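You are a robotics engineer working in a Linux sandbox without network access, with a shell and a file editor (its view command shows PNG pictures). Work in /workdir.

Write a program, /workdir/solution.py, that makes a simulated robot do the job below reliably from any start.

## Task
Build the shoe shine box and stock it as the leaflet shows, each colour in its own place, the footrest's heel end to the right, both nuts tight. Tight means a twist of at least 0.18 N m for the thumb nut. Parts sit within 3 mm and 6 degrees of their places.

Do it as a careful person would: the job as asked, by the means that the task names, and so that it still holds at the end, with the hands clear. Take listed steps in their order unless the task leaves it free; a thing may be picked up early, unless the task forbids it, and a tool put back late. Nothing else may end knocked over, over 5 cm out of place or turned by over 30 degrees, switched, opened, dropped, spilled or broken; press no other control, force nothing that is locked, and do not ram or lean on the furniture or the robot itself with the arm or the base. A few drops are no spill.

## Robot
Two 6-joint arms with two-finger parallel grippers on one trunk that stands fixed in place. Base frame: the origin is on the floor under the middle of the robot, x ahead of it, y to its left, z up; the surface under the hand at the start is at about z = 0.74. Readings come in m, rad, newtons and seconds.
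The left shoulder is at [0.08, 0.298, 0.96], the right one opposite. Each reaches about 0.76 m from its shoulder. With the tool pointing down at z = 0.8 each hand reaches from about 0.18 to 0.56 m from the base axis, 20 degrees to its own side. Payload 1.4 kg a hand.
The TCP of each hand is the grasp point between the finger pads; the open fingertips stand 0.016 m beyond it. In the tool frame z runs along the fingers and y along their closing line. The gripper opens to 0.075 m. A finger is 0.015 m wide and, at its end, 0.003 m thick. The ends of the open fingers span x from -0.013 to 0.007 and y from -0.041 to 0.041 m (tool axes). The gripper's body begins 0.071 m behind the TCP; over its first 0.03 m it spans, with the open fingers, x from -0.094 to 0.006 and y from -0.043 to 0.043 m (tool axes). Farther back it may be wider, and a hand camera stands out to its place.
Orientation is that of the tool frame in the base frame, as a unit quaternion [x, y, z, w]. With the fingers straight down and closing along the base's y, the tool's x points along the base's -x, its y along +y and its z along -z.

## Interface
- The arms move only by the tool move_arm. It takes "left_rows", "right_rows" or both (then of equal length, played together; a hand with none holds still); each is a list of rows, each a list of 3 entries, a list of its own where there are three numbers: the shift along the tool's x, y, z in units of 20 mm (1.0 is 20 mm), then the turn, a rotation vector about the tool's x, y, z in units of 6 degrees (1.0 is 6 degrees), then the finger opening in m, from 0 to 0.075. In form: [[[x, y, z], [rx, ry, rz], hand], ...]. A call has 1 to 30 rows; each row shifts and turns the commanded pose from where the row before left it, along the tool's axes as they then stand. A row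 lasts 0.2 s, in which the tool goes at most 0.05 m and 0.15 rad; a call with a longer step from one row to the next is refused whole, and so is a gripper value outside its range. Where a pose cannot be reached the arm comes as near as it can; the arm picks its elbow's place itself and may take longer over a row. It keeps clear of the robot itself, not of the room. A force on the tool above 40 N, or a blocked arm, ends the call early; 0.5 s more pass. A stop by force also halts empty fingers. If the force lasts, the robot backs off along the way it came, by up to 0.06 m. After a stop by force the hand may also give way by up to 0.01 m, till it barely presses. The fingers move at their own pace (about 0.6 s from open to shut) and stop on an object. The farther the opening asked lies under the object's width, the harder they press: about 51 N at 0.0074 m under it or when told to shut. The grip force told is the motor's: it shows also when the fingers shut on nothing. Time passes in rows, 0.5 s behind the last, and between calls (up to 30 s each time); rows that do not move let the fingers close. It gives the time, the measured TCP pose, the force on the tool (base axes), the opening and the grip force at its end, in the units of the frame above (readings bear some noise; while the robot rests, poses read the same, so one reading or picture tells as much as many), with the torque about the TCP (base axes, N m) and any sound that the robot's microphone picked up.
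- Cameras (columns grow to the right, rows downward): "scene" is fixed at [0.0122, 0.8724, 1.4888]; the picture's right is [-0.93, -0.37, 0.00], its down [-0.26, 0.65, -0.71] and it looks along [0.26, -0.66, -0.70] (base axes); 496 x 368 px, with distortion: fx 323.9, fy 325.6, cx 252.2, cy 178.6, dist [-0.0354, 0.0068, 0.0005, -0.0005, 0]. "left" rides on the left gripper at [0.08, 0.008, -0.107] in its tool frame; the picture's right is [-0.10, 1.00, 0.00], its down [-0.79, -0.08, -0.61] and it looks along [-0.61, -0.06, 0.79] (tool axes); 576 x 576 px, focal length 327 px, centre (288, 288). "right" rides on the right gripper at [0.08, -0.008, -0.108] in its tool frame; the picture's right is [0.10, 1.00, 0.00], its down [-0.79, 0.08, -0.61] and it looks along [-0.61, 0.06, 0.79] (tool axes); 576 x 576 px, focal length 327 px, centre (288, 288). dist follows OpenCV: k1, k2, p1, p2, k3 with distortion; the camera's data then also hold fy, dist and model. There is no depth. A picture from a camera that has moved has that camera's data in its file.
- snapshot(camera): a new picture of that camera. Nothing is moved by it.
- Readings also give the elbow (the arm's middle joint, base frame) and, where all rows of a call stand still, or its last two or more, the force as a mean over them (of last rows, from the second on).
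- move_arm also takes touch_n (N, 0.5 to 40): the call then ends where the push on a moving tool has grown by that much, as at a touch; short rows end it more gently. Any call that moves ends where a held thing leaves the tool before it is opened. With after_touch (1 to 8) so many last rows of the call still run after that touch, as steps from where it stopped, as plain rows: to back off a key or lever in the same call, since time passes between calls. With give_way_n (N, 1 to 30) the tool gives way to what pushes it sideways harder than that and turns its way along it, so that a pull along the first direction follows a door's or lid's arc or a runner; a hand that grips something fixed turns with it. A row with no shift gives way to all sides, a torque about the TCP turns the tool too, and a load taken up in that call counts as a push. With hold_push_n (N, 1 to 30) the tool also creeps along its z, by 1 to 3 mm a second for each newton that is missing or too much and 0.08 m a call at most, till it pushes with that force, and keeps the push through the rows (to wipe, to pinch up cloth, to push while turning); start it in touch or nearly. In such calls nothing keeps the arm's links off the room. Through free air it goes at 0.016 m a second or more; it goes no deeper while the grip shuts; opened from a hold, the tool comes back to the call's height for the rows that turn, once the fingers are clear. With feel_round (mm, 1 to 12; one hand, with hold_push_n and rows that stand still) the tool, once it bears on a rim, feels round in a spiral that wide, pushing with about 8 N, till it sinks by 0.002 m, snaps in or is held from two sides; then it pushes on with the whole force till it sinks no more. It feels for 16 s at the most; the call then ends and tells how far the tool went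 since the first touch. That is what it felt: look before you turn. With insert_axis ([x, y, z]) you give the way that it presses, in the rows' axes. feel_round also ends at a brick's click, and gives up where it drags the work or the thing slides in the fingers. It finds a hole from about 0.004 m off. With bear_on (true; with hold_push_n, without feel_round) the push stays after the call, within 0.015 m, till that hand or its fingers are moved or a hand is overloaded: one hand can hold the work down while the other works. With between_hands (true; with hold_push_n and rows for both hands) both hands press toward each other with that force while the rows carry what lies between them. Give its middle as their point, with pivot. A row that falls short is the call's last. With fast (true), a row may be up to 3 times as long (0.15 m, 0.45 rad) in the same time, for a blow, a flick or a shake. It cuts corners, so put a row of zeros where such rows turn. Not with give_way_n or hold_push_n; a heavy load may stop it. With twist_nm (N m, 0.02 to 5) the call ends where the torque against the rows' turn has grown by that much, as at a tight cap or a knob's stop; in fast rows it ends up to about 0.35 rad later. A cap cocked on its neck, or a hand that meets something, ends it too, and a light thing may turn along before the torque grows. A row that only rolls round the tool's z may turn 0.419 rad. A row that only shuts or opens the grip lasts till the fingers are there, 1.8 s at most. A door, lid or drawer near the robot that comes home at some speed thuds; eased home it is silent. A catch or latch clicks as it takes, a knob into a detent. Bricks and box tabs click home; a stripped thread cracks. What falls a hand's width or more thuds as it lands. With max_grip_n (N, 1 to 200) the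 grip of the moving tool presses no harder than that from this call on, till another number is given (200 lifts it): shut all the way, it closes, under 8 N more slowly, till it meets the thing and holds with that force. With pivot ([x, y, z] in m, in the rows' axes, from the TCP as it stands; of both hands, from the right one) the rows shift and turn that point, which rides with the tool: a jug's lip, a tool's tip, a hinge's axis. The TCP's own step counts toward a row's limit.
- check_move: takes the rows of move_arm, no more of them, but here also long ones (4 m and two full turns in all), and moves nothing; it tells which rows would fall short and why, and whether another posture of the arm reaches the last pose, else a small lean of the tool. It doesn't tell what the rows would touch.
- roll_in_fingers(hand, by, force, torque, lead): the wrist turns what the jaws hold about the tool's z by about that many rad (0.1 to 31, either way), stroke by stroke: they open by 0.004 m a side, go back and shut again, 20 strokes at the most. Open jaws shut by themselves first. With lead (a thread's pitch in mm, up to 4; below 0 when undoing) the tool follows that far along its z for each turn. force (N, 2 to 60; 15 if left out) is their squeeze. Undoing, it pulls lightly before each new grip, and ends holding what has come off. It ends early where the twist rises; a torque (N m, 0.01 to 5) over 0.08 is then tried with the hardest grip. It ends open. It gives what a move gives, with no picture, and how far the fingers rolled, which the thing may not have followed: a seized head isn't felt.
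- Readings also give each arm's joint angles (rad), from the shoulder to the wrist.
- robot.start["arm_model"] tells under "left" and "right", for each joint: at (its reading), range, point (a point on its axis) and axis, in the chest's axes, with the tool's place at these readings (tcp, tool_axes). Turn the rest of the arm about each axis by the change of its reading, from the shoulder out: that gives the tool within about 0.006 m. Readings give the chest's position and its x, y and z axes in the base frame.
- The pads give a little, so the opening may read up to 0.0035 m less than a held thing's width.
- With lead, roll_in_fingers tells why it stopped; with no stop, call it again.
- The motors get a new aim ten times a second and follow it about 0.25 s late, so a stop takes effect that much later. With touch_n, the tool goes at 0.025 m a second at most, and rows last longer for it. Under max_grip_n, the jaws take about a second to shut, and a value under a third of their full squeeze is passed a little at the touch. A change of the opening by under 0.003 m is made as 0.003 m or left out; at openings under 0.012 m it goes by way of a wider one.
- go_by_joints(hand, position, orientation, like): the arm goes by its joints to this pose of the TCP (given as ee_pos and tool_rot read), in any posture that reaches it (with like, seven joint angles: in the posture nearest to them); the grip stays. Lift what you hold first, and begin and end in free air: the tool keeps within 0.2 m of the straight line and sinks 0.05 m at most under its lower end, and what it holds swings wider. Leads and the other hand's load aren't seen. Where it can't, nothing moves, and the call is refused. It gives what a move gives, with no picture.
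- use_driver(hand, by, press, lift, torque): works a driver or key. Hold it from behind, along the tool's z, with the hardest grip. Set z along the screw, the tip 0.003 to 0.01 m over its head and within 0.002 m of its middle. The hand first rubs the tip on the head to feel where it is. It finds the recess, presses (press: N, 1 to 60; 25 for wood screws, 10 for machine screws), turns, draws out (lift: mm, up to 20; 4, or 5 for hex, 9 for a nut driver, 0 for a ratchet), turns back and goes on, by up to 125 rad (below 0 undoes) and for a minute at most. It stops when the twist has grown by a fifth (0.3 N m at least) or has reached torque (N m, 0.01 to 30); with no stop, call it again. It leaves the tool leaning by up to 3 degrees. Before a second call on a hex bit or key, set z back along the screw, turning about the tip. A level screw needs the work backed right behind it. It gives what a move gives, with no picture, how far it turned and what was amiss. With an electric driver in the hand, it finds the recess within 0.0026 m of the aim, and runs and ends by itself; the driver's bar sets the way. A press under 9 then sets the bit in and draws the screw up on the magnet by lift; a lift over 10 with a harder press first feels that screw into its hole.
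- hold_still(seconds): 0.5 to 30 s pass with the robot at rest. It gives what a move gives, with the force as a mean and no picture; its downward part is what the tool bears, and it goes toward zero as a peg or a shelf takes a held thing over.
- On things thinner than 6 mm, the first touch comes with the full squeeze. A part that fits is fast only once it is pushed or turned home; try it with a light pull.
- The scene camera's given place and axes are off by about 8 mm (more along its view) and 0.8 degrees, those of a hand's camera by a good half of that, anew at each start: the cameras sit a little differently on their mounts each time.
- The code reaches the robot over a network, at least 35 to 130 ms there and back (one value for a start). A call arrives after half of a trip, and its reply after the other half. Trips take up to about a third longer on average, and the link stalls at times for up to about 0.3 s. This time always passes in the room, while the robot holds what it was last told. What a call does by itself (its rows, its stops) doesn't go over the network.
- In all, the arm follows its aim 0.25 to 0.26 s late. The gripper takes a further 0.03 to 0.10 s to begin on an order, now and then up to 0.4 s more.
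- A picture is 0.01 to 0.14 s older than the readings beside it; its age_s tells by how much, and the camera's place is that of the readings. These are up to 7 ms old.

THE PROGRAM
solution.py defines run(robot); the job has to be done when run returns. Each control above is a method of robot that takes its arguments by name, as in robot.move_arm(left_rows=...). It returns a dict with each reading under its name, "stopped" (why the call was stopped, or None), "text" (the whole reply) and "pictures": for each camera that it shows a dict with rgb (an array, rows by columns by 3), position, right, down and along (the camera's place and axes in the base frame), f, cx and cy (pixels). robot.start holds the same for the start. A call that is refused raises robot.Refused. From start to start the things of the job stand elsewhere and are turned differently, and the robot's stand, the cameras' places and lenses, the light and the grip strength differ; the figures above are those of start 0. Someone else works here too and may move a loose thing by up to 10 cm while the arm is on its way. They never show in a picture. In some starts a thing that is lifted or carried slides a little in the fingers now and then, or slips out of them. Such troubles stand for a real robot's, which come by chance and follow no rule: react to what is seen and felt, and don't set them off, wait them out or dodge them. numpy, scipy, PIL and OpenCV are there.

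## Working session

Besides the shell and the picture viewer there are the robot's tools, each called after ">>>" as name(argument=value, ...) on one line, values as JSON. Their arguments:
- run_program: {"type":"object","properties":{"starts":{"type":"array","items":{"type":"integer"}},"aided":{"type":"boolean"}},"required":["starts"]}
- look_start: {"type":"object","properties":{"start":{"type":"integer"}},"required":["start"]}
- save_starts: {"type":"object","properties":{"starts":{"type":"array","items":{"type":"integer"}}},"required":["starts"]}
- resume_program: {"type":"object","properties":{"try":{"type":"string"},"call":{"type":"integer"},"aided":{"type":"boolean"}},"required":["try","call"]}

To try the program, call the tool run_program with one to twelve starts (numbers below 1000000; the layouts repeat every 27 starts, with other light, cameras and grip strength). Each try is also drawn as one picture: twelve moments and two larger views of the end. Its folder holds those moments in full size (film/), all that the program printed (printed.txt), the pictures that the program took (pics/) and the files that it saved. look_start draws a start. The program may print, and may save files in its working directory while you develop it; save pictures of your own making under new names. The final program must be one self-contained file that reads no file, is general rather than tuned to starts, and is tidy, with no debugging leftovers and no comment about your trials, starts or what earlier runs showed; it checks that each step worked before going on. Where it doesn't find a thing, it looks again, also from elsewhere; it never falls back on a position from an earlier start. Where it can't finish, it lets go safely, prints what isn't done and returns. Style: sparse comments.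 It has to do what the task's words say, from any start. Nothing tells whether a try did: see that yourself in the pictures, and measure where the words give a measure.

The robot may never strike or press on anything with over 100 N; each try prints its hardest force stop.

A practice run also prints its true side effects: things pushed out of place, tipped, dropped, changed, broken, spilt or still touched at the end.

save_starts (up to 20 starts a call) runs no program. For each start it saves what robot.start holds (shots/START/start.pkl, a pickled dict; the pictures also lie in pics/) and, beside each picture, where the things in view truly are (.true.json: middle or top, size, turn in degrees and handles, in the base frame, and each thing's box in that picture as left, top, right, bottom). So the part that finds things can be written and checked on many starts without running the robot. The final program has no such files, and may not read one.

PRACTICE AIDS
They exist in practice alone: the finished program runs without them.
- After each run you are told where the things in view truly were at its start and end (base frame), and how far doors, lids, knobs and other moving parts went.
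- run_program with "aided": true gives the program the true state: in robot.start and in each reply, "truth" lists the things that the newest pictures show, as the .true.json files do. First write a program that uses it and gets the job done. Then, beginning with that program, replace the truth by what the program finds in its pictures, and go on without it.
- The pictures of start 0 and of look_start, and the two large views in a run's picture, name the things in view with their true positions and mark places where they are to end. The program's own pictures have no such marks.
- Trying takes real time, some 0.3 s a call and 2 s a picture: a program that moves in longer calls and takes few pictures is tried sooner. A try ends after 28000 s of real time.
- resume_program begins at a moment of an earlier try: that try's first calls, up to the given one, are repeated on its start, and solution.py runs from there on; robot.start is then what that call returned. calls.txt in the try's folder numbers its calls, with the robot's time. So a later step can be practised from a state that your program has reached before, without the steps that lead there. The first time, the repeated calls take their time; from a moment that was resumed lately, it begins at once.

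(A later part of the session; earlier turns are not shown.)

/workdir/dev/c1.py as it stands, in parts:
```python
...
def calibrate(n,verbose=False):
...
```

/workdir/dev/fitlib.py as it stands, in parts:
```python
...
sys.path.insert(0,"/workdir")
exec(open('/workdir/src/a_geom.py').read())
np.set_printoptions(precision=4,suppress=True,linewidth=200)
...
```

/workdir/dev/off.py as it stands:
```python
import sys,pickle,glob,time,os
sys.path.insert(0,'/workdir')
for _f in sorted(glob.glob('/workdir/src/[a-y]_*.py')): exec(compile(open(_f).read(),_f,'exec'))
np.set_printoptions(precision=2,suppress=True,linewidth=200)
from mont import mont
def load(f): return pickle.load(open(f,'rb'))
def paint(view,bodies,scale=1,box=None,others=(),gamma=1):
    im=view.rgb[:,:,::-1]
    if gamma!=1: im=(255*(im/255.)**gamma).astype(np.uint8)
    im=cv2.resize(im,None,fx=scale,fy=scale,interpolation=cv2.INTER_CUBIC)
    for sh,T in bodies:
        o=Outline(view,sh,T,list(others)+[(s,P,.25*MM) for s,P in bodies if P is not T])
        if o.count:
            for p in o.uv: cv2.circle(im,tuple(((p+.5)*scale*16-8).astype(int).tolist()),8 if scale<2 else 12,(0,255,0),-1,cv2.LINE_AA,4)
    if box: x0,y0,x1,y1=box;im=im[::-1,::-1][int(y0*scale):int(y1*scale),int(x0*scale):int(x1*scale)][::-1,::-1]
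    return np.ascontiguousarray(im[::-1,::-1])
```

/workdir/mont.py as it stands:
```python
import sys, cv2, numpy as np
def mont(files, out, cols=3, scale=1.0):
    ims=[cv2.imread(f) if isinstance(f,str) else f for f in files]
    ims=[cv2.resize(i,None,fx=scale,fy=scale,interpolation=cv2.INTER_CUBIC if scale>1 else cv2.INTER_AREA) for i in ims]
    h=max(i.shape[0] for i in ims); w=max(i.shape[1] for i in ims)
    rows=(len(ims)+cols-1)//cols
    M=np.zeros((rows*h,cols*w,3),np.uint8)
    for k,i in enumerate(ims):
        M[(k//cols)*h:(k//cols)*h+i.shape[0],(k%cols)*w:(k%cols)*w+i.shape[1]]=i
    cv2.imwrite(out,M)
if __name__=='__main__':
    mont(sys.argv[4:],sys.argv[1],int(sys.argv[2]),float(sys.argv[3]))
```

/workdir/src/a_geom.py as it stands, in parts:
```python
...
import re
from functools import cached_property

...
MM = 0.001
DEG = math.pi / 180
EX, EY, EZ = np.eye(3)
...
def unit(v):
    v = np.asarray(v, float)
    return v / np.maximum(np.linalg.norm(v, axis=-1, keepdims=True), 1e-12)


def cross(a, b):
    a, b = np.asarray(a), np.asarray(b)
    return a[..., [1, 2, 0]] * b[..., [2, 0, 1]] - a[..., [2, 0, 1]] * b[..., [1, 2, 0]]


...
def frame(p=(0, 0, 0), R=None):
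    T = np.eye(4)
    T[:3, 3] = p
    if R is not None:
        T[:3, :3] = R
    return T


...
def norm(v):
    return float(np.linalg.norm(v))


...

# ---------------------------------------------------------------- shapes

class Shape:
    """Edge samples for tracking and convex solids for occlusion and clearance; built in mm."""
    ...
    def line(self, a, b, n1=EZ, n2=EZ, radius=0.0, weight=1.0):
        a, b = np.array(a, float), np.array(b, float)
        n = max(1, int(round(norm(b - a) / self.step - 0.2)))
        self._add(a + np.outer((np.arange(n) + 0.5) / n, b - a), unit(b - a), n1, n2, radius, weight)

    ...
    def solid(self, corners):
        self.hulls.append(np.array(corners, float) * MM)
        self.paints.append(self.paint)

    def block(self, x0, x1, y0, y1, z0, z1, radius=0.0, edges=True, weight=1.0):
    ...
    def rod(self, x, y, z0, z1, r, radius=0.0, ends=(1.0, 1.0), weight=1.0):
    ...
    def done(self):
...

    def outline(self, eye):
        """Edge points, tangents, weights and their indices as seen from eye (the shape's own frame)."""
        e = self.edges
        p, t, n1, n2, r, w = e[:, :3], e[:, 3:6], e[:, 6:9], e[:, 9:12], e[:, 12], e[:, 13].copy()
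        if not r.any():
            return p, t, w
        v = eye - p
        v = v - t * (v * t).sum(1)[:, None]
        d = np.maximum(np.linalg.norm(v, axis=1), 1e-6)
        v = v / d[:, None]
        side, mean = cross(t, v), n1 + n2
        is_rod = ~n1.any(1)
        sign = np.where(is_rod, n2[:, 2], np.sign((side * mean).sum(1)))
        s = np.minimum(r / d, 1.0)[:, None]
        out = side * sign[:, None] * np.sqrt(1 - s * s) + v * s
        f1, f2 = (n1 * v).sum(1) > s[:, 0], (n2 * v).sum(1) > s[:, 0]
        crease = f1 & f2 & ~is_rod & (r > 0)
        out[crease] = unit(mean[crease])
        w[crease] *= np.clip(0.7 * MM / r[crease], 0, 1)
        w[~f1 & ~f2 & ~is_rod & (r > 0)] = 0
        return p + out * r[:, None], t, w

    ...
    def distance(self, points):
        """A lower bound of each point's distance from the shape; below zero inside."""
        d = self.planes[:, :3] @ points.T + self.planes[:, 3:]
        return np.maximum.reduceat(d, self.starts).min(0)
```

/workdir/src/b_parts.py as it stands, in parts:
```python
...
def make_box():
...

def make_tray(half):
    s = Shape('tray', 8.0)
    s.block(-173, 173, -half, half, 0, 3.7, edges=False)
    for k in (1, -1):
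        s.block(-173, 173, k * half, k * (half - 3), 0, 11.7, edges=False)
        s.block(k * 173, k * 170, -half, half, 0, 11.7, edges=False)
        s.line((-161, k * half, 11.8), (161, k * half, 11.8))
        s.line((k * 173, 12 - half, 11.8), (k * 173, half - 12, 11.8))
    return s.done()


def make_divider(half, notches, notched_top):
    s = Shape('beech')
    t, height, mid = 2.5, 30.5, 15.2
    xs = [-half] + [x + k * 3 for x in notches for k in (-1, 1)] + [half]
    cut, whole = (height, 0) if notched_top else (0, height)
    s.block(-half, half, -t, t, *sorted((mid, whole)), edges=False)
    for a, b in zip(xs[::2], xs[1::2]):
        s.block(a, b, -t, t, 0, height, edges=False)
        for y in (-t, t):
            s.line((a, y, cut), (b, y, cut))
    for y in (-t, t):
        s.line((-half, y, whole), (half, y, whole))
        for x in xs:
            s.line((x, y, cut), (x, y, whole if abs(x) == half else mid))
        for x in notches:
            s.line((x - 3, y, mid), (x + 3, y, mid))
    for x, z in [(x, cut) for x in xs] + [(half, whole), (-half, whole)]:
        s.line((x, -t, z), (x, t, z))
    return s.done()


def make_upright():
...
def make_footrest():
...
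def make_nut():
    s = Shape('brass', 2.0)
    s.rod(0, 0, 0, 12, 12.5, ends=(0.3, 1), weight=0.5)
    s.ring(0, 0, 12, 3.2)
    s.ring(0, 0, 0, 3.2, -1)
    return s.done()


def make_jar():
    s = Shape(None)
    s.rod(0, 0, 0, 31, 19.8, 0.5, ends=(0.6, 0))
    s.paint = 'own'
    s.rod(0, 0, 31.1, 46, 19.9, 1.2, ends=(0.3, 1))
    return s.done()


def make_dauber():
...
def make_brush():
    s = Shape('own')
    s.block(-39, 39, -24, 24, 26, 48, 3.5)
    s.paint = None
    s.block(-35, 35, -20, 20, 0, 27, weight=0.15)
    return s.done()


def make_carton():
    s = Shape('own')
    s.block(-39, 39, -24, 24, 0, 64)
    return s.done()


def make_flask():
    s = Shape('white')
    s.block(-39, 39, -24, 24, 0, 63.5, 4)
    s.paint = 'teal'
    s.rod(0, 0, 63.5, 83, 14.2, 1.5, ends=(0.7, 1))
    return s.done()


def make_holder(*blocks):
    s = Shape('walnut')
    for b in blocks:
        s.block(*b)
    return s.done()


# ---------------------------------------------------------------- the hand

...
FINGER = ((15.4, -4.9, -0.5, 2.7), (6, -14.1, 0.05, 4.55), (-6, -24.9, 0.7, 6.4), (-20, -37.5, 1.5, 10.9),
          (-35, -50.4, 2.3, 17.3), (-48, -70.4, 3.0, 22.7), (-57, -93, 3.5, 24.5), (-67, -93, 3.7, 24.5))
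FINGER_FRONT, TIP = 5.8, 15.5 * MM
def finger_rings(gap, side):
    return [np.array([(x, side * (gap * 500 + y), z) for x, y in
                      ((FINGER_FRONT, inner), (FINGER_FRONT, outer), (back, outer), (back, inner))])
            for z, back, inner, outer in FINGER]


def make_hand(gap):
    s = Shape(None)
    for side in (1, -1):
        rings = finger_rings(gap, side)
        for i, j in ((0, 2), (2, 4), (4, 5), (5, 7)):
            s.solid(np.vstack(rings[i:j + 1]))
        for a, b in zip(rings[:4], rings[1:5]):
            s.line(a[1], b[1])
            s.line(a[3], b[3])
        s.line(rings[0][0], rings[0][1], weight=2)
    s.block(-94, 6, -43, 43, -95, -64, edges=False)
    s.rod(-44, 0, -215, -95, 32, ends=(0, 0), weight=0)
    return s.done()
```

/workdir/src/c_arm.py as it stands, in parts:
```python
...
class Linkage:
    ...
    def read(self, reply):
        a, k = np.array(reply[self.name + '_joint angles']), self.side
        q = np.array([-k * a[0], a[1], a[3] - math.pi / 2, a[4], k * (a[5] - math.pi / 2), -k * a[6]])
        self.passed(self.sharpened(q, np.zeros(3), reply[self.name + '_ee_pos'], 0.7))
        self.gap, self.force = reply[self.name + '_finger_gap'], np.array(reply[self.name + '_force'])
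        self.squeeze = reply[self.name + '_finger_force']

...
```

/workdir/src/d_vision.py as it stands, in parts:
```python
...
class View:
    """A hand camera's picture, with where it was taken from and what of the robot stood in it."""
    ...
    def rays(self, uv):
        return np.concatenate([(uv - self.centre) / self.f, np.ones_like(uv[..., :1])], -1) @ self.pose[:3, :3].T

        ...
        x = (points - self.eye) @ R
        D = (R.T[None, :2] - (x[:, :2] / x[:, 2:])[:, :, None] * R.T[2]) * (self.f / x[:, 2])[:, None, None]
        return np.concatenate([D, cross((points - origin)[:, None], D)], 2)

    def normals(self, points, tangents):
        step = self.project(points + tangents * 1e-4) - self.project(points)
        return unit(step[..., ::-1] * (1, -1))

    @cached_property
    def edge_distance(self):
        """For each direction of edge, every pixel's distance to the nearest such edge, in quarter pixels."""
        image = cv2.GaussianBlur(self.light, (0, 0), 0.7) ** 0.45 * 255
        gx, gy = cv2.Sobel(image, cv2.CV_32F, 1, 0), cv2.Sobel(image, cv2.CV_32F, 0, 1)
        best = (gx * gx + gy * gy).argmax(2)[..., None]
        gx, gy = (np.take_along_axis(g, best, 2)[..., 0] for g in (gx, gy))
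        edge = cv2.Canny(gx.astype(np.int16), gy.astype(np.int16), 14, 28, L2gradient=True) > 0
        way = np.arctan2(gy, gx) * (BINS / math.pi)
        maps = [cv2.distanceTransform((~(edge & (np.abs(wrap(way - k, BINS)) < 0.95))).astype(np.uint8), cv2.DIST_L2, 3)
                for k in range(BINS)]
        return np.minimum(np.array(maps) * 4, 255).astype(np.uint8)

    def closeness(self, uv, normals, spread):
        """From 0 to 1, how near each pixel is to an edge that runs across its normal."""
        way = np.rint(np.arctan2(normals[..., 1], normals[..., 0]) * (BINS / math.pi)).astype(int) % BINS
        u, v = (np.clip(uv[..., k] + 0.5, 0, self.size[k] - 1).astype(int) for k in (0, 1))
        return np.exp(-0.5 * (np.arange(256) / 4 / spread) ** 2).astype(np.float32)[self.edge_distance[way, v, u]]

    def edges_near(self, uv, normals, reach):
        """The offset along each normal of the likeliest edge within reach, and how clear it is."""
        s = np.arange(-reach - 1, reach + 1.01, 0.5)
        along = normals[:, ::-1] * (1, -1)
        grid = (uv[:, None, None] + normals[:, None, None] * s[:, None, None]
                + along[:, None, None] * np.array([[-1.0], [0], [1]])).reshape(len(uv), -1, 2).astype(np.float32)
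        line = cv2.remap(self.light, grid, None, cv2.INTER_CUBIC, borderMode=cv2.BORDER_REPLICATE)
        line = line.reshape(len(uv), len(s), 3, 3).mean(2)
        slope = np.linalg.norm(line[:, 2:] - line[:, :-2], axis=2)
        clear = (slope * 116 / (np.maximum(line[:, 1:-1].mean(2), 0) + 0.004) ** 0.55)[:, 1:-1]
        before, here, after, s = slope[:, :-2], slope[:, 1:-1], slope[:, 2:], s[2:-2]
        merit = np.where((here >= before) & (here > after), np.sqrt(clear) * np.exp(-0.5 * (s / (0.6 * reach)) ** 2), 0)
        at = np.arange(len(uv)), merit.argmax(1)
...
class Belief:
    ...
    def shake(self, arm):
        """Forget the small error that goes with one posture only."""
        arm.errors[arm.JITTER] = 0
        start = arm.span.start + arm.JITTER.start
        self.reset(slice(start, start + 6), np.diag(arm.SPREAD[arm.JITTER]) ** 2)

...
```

View /workdir/tmp/oth.png

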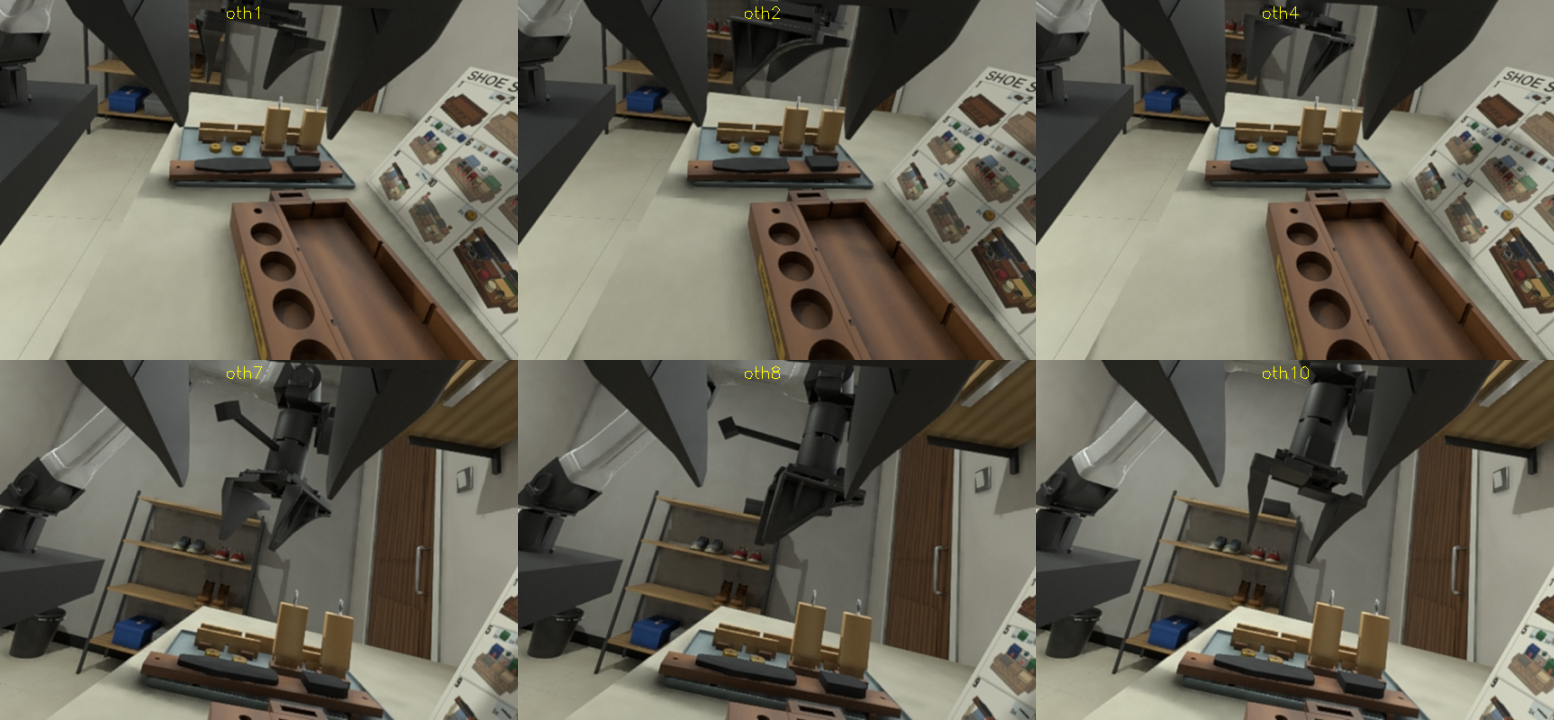

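```bash
cd /workdir && export OMP_NUM_THREADS=1 OPENBLAS_NUM_THREADS=1 && cat > dev/c3.py <<'E'
exec(open('/workdir/dev/c1.py').read().split("if __name__")[0])
arms,box,B=calibrate(7)
def view(f,h):
    d=load(f)
    for a in arms.values(): a.read(d);B.shake(a)
    return View(arms[h],d['pictures'][h])
chest=Shape(None,8);chest.block(-100,160,-400,400,880,920);chest.done()
cam=Shape(None,3);cam.block(74,98,-4,20,-128,-104);cam.solid([(x,y,z) for x in(-20,80) for y in(0,8) for z in(-120,-110)]);cam.block(-94,6,-43,43,-95,-64);cam.rod(-44,0,-215,-95,32);cam.done()
ims=[]
for f,h in(('009_start7/oth1','right'),('009_start7/oth7','right'),('009_start7/oth8','right'),('009_start7/oth10','right'),('007_start7/ov_left4','left'),('007_start7/ov_right4','right')):
    v=view('/workdir/runs/'+f+'.pkl',h);b=[(chest,np.eye(4))]
    if 'oth' in f: b+=[(cam,arms['left'].pose),(make_hand(.075),arms['left'].pose)]
    ims.append(paint(v,b,1.3,gamma=.6))
mont(ims,'/workdir/tmp/a.png',2,1)
E
python3 dev/c3.py | tail -3
```

```text
 [  0.     1.54   1.3    5.09  19.24   0.  ]
 [-11.93   3.69  -0.36   1.84 -14.3    0.  ]
 [  7.15  -3.73 -11.83   4.32  -4.15  -7.58]]
```

View /workdir/tmp/a.png

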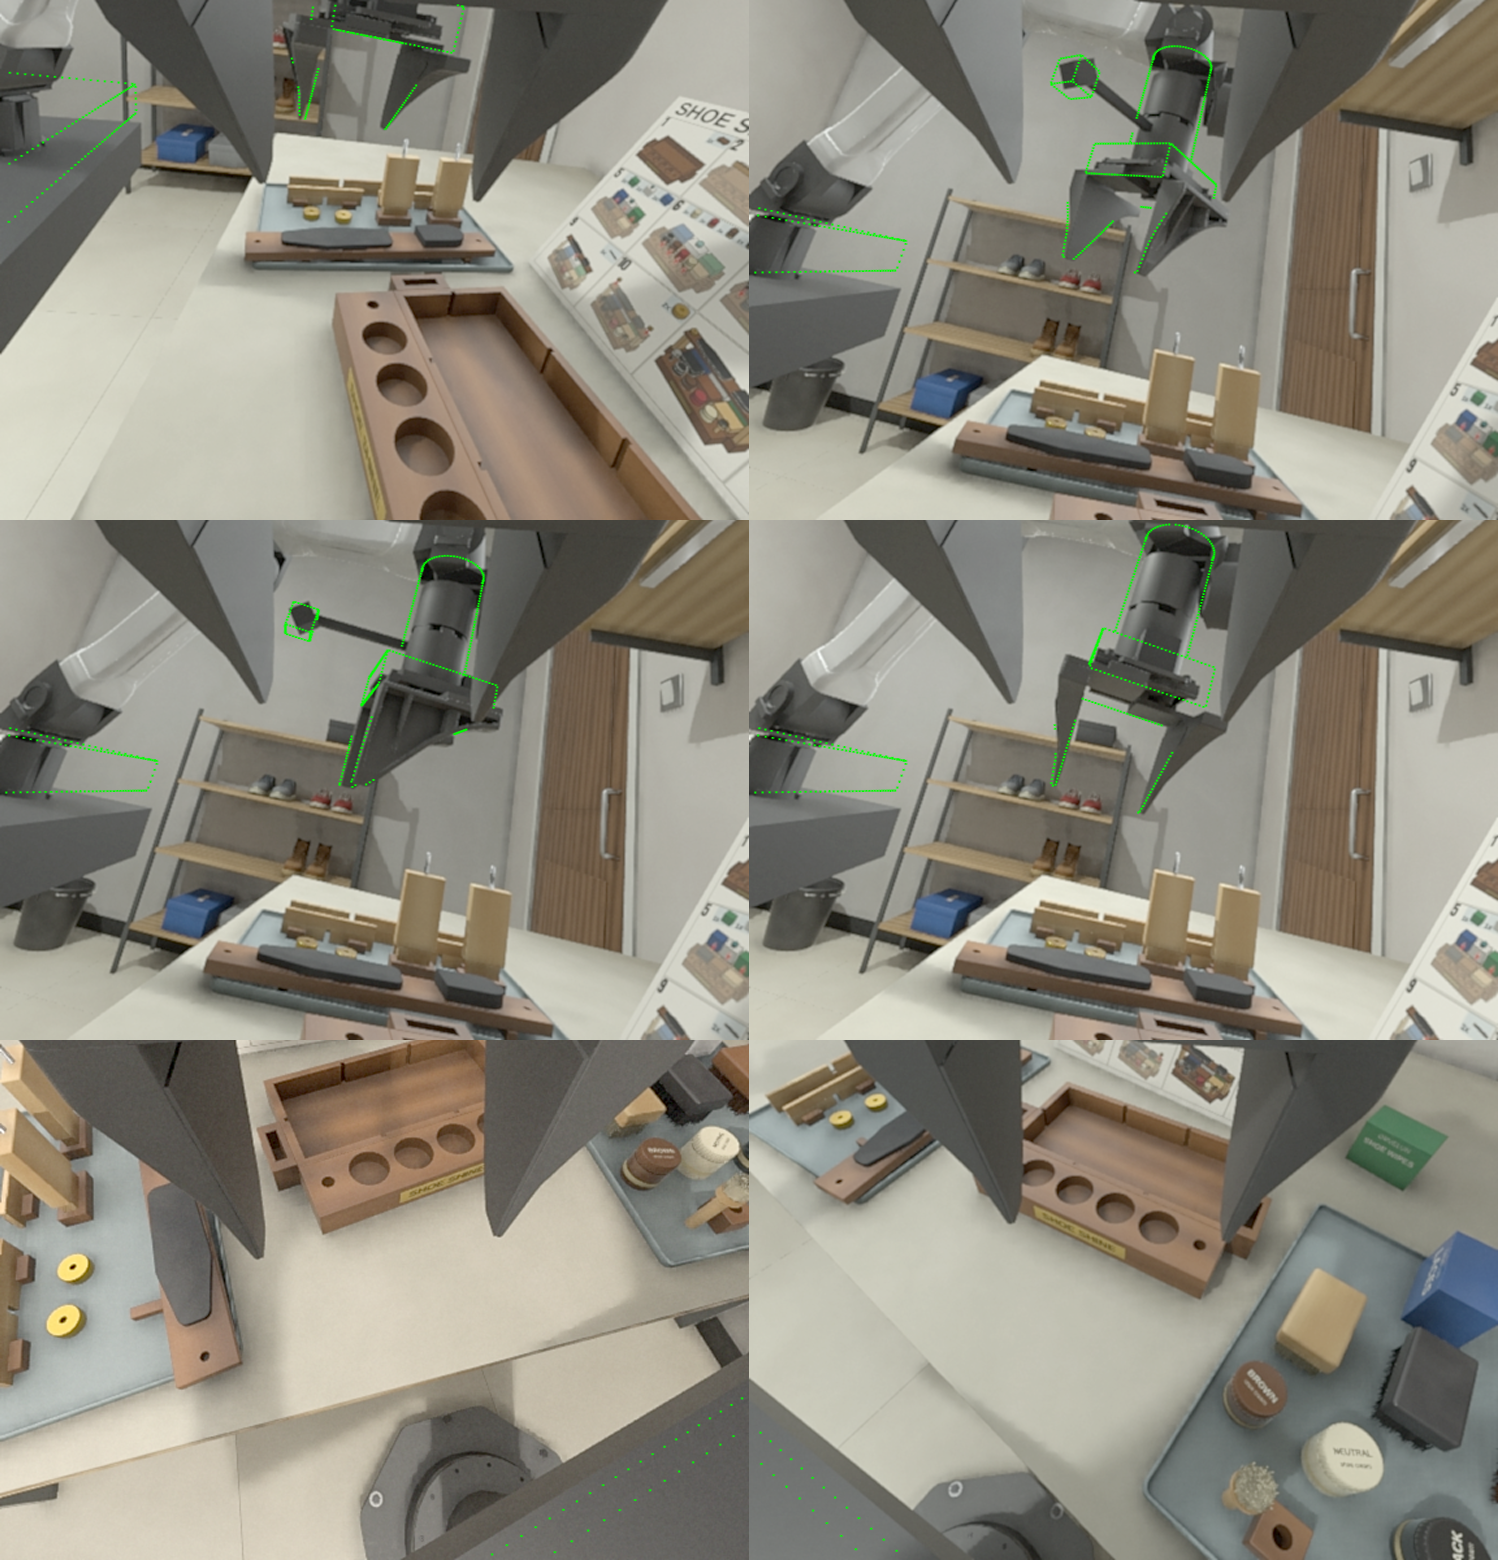

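```bash
cd /workdir && export OMP_NUM_THREADS=1 OPENBLAS_NUM_THREADS=1 && cat >> dev/c3.py <<'E'
vs=[view('/workdir/runs/'+f+'.pkl',h) for f,h in(('009_start7/oth1','right'),('009_start7/oth7','right'),('009_start7/oth8','right'),('009_start7/oth10','right'),('007_start7/ov_left4','left'),('007_start7/ov_right4','right'))]
def px(i,x,y):
    x=(x-749*(i%2))/1.3;y=(y-520*(i//2))/1.3;return np.array([575-x,399-y])
from scipy.optimize import least_squares
obs=[(0,(136,122),'tc'),(0,(128,190),'bc'),(2,(150,808),'tc'),(2,(141,848),'bc'),(0,(0,232),'t'),(0,(0,350),'b'),(4,(749,1322),'t'),(4,(400,1560),'t'),(5,(749,1385),'t'),(5,(970,1560),'t')]
def res(p):
    x,y,zt,zb=p;r=[]
    for i,uv,k in obs:
        z=zt if k[0]=='t' else zb;v=vs[i];ray=unit(v.rays(px(i,*uv)))
        if len(k)==2: r+=list(cross(ray,np.array([x,y,z])-v.eye))
        else: r.append(unit(cross(ray,EY))@(np.array([x,0,z])-v.eye))
    return r
s=least_squares(res,[.17,.4,.89,.83]);print(s.x*1e3,np.abs(s.fun).max())
E
python3 dev/c3.py | tail -1; python3 - <<'E'
import pickle
for n in range(0,27,3):
    s=pickle.load(open(f'/workdir/shots/{n}/start.pkl','rb'));print(s['chest position'],s['left_ee_pos'],s['right_ee_pos'],s['left_finger_gap'])
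E
```

```text
[175.77 351.36 876.22 805.54] 0.018050475862414733
[0.0, -0.0001, 0.96] [0.2784, 0.2784, 0.9671] [0.3139, -0.3533, 0.9641] 0.075
[-0.0, 0.0001, 0.96] [0.2903, 0.4185, 0.9657] [0.3204, -0.2302, 1.013] 0.075
[0.0, -0.0, 0.9598] [0.3195, 0.0916, 0.9682] [0.249, -0.4811, 1.0181] 0.0749
[0.0001, 0.0001, 0.9601] [0.3102, 0.1256, 0.9686] [0.273, -0.4513, 0.9908] 0.075
[0.0001, 0.0001, 0.9599] [0.2723, 0.0316, 0.9687] [0.2864, -0.271, 0.9672] 0.0749
[0.0001, -0.0001, 0.96] [0.3151, 0.107, 0.969] [0.3458, -0.1919, 0.9682] 0.0751
[-0.0001, -0.0002, 0.9601] [0.2603, 0.075, 1.0099] [0.2497, -0.4755, 0.9667] 0.075
[0.0001, -0.0, 0.9599] [0.2818, 0.4375, 1.0037] [0.3432, -0.1937, 0.968] 0.075
[0.0, -0.0001, 0.9599] [0.3428, 0.272, 0.9676] [0.2904, -0.4156, 0.9645] 0.0751
```

```bash
cd /workdir && export OMP_NUM_THREADS=1 OPENBLAS_NUM_THREADS=1 && python3 - <<'E'
import re
p='/workdir/src/a_geom.py';s=open(p).read()
s=s.replace('''    def outline(self, eye):
        """Edge points, tangents, weights and their indices as seen from eye (the shape's own frame)."""''','''    @cached_property
    def skin(self):
        """Points over the whole surface, for checking clearances."""
        points = []
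        for h in self.hulls:
            lo, hi = h.min(0), h.max(0)
            grid = np.array(list(itertools.product(*(np.linspace(a, b, 2 + int((b - a) / 0.013)) for a, b in zip(lo, hi)))))
            points += [h, grid[np.abs(self.distance(grid) + 0.002) < 0.0021]]
        return spread_out(np.vstack(points), 400, 0.005)

    @cached_property
    def probes(self):
        """Points inside the painted solids, and points just beside the shape."""
        inside = []
        for h in (h for h, paint in zip(self.hulls, self.paints) if paint):
            half, middle = np.ptp(h, axis=0) / 2, (h.max(0) + h.min(0)) / 2
            core = middle + (h - middle) * np.maximum(1 - (0.003 + 0.04 * half) / half, 0)
            inside += [core] + [a + (b - a) * k for a, b in zip(core, core[::-1]) for k in (0.25, 0.5)]
        inside = spread_out(np.vstack(inside), 28, 0.005)
        beside = np.vstack([inside + 0.012 * k * axis for axis in (EX, EY) for k in (1, -1)])
        return inside, spread_out(beside[self.distance(beside) > 0.004], 20, 0.005)

    def outline(self, eye):
        """Edge points, tangents and weights as seen from eye, all in the shape's own frame."""''')
s=s.replace('''# ---------------------------------------------------------------- shapes
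''','''def spread_out(points, most, apart):
    """A choice of the points that covers them evenly."""
    chosen, far = [], np.linalg.norm(points - points.mean(0), axis=1) + 9
    while len(chosen) < most and far.max() > apart:
        chosen.append(points[far.argmax()])
        far = np.minimum(far, np.linalg.norm(points - chosen[-1], axis=1))
    return np.array(chosen)


# ---------------------------------------------------------------- shapes
''')
open(p,'w').write(s)

p='/workdir/src/b_parts.py';s=open(p).read()
a=s.index('def make_tray');b=s.index('def make_divider')
s=s[:a]+'''def make_tray(half, holders):
    s = Shape('tray', 8.0)
    s.block(-173, 173, -half, half, 0, 3.7, edges=False)
    for k in (1, -1):
        s.block(-173, 173, k * half, k * (half - 3), 0, 11.7, edges=False)
        s.block(k * 173, k * 170, -half, half, 0, 11.7, edges=False)
        s.line((-161, k * half, 11.8), (161, k * half, 11.8))
        s.line((k * 173, 12 - half, 11.8), (k * 173, half - 12, 11.8))
    s.paint = None
    for x, y, length, width, height in holders:
        s.block(x - length / 2, x + length / 2, y - width / 2, y + width / 2, 4, 4 + height, edges=False)
    return s.done()


PARTS_HOLDERS = ([(x, 99, 24, 23, 12) for x in (-100, 100)] + [(x, 55, 24, 24, 12) for x in (-115, -35, 35, 115)]
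                 + [(x, 5, 54, 26, 16) for x in (30, 115)] + [(x, -75.5, 10, 70, 10) for x in (-110, 110)])
STOCK_HOLDERS = [(-139, y, 32, 32, 24) for y in (-50, 50)]


def make_leaflet():
    s = Shape(None, 12.0)
    up = np.array([math.sin(33 * DEG), 0, math.cos(33 * DEG)])
    corners = [EY * y + up * h for y, h in ((-210, 2), (210, 2), (210, 309), (-210, 309))]
    s.solid(corners + [(190, y, 0) for y in (-210, 210)])
    for a, b in zip(corners, corners[1:] + corners[:1]):
        s.line(a - EX, b - EX)
    for y in range(-202, 203, 101):
        s.line(EY * y + up * 8 - EX, EY * y + up * 276 - EX, weight=0.5)
    for h in (95, 186):
        s.line(EY * -202 + up * h - EX, EY * 202 + up * h - EX, weight=0.5)
    return s.done()


'''+s[b:]
a=s.index('def make_holder');b=s.index('# ---------------------------------------------------------------- the hand')
s=s[:a]+s[b:]
s=s.replace("# ---------------------------------------------------------------- the hand","# ---------------------------------------------------------------- the robot's body")
s=s.replace('''def make_hand(gap):
    s = Shape(None)
    for side in (1, -1):
        rings = finger_rings(gap, side)''','''@cache
def make_hand(gap_mm):
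    s = Shape(None)
    for side in (1, -1):
        rings = finger_rings(gap_mm * MM, side)''')
s+='''

@cache
def hand_balls(gap_mm):
    """Balls (x, y, z, radius) that cover a hand with its camera; the fingers' come first."""
    balls, sections = [], np.array(FINGER[::-1])
    for z in (13.8, 10, 5.5, 0, -6, -13, -21, -31, -43, -57):
        back, inner, outer = (np.interp(z, sections[:, 0], sections[:, k]) for k in (1, 2, 3))
        r = (outer - inner) / 2
        for x in np.linspace(back + r, FINGER_FRONT - r, 1 + math.ceil((FINGER_FRONT - back - 2 * r) / (2 + 1.5 * r))):
            balls += [(x, side * (gap_mm / 2 + inner + r), z, r) for side in (1, -1)]
    balls += [(x, y, -78, 16) for x in (-82, -57, -31, -6) for y in (-34, -11, 11, 34)]
    balls += [(-44, 0, z, r) for z, r in ((-115, 34), (-145, 36), (-175, 44))]
    balls += [(x, 0, -115, 12) for x in (0, 20, 40, 60)] + [(86, y, -116, 19) for y in (-7, 7)]
    return np.array(balls) * MM


@cache
def make_stalk():
    s = Shape(None)
    s.block(-20, 80, -12, 12, -122, -108, edges=False)
    s.block(73, 99, -21, 21, -130, -102, edges=False)
    return s.done()


@cache
def make_link(length_mm, radius_mm):
    s = Shape(None)
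    s.rod(0, 0, -radius_mm, length_mm + radius_mm, radius_mm, ends=(0, 0), weight=0)
    return s.done()


@cache
def make_trunk():
    s = Shape(None)
    s.block(-100, 182, -375, 375, 800, 895, edges=False)
    for y in (-300, 300):
        s.rod(60, y, 880, 1000, 62, ends=(0, 0), weight=0)
    return s.done()
'''
open(p,'w').write(s)
p='/workdir/src/a_geom.py';s=open(p).read()
s=s.replace('from functools import cached_property','from functools import cache, cached_property')
open(p,'w').write(s)
E
python3 - <<'E'
exec(open('/workdir/dev/off.py').read())
print(len(hand_balls(75)))
for f in (make_box(),make_tray(123,PARTS_HOLDERS),make_divider(134.5,(-44.5,44.5),True),make_upright(),make_footrest(),make_nut(),make_jar(),make_dauber(),make_brush(),make_carton(),make_flask()):
    t=time.time();print(len(f.skin),[len(x) for x in f.probes],len(f.planes),time.time()-t)
E
```

```text
119
400 [28, 20] 42 0.06225848197937012
400 [28, 20] 90 0.04092693328857422
157 [28, 20] 24 0.005017518997192383
135 [26, 20] 26 0.0033845901489257812
397 [28, 20] 37 0.011265277862548828
26 [12, 15] 14 0.0009682178497314453
75 [28, 20] 28 0.0019297599792480469
48 [27, 20] 42 0.0019593238830566406
165 [17, 16] 12 0.003569364547729492
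168 [17, 16] 6 0.0032393932342529297
174 [28, 20] 20 0.0037469863891601562
```

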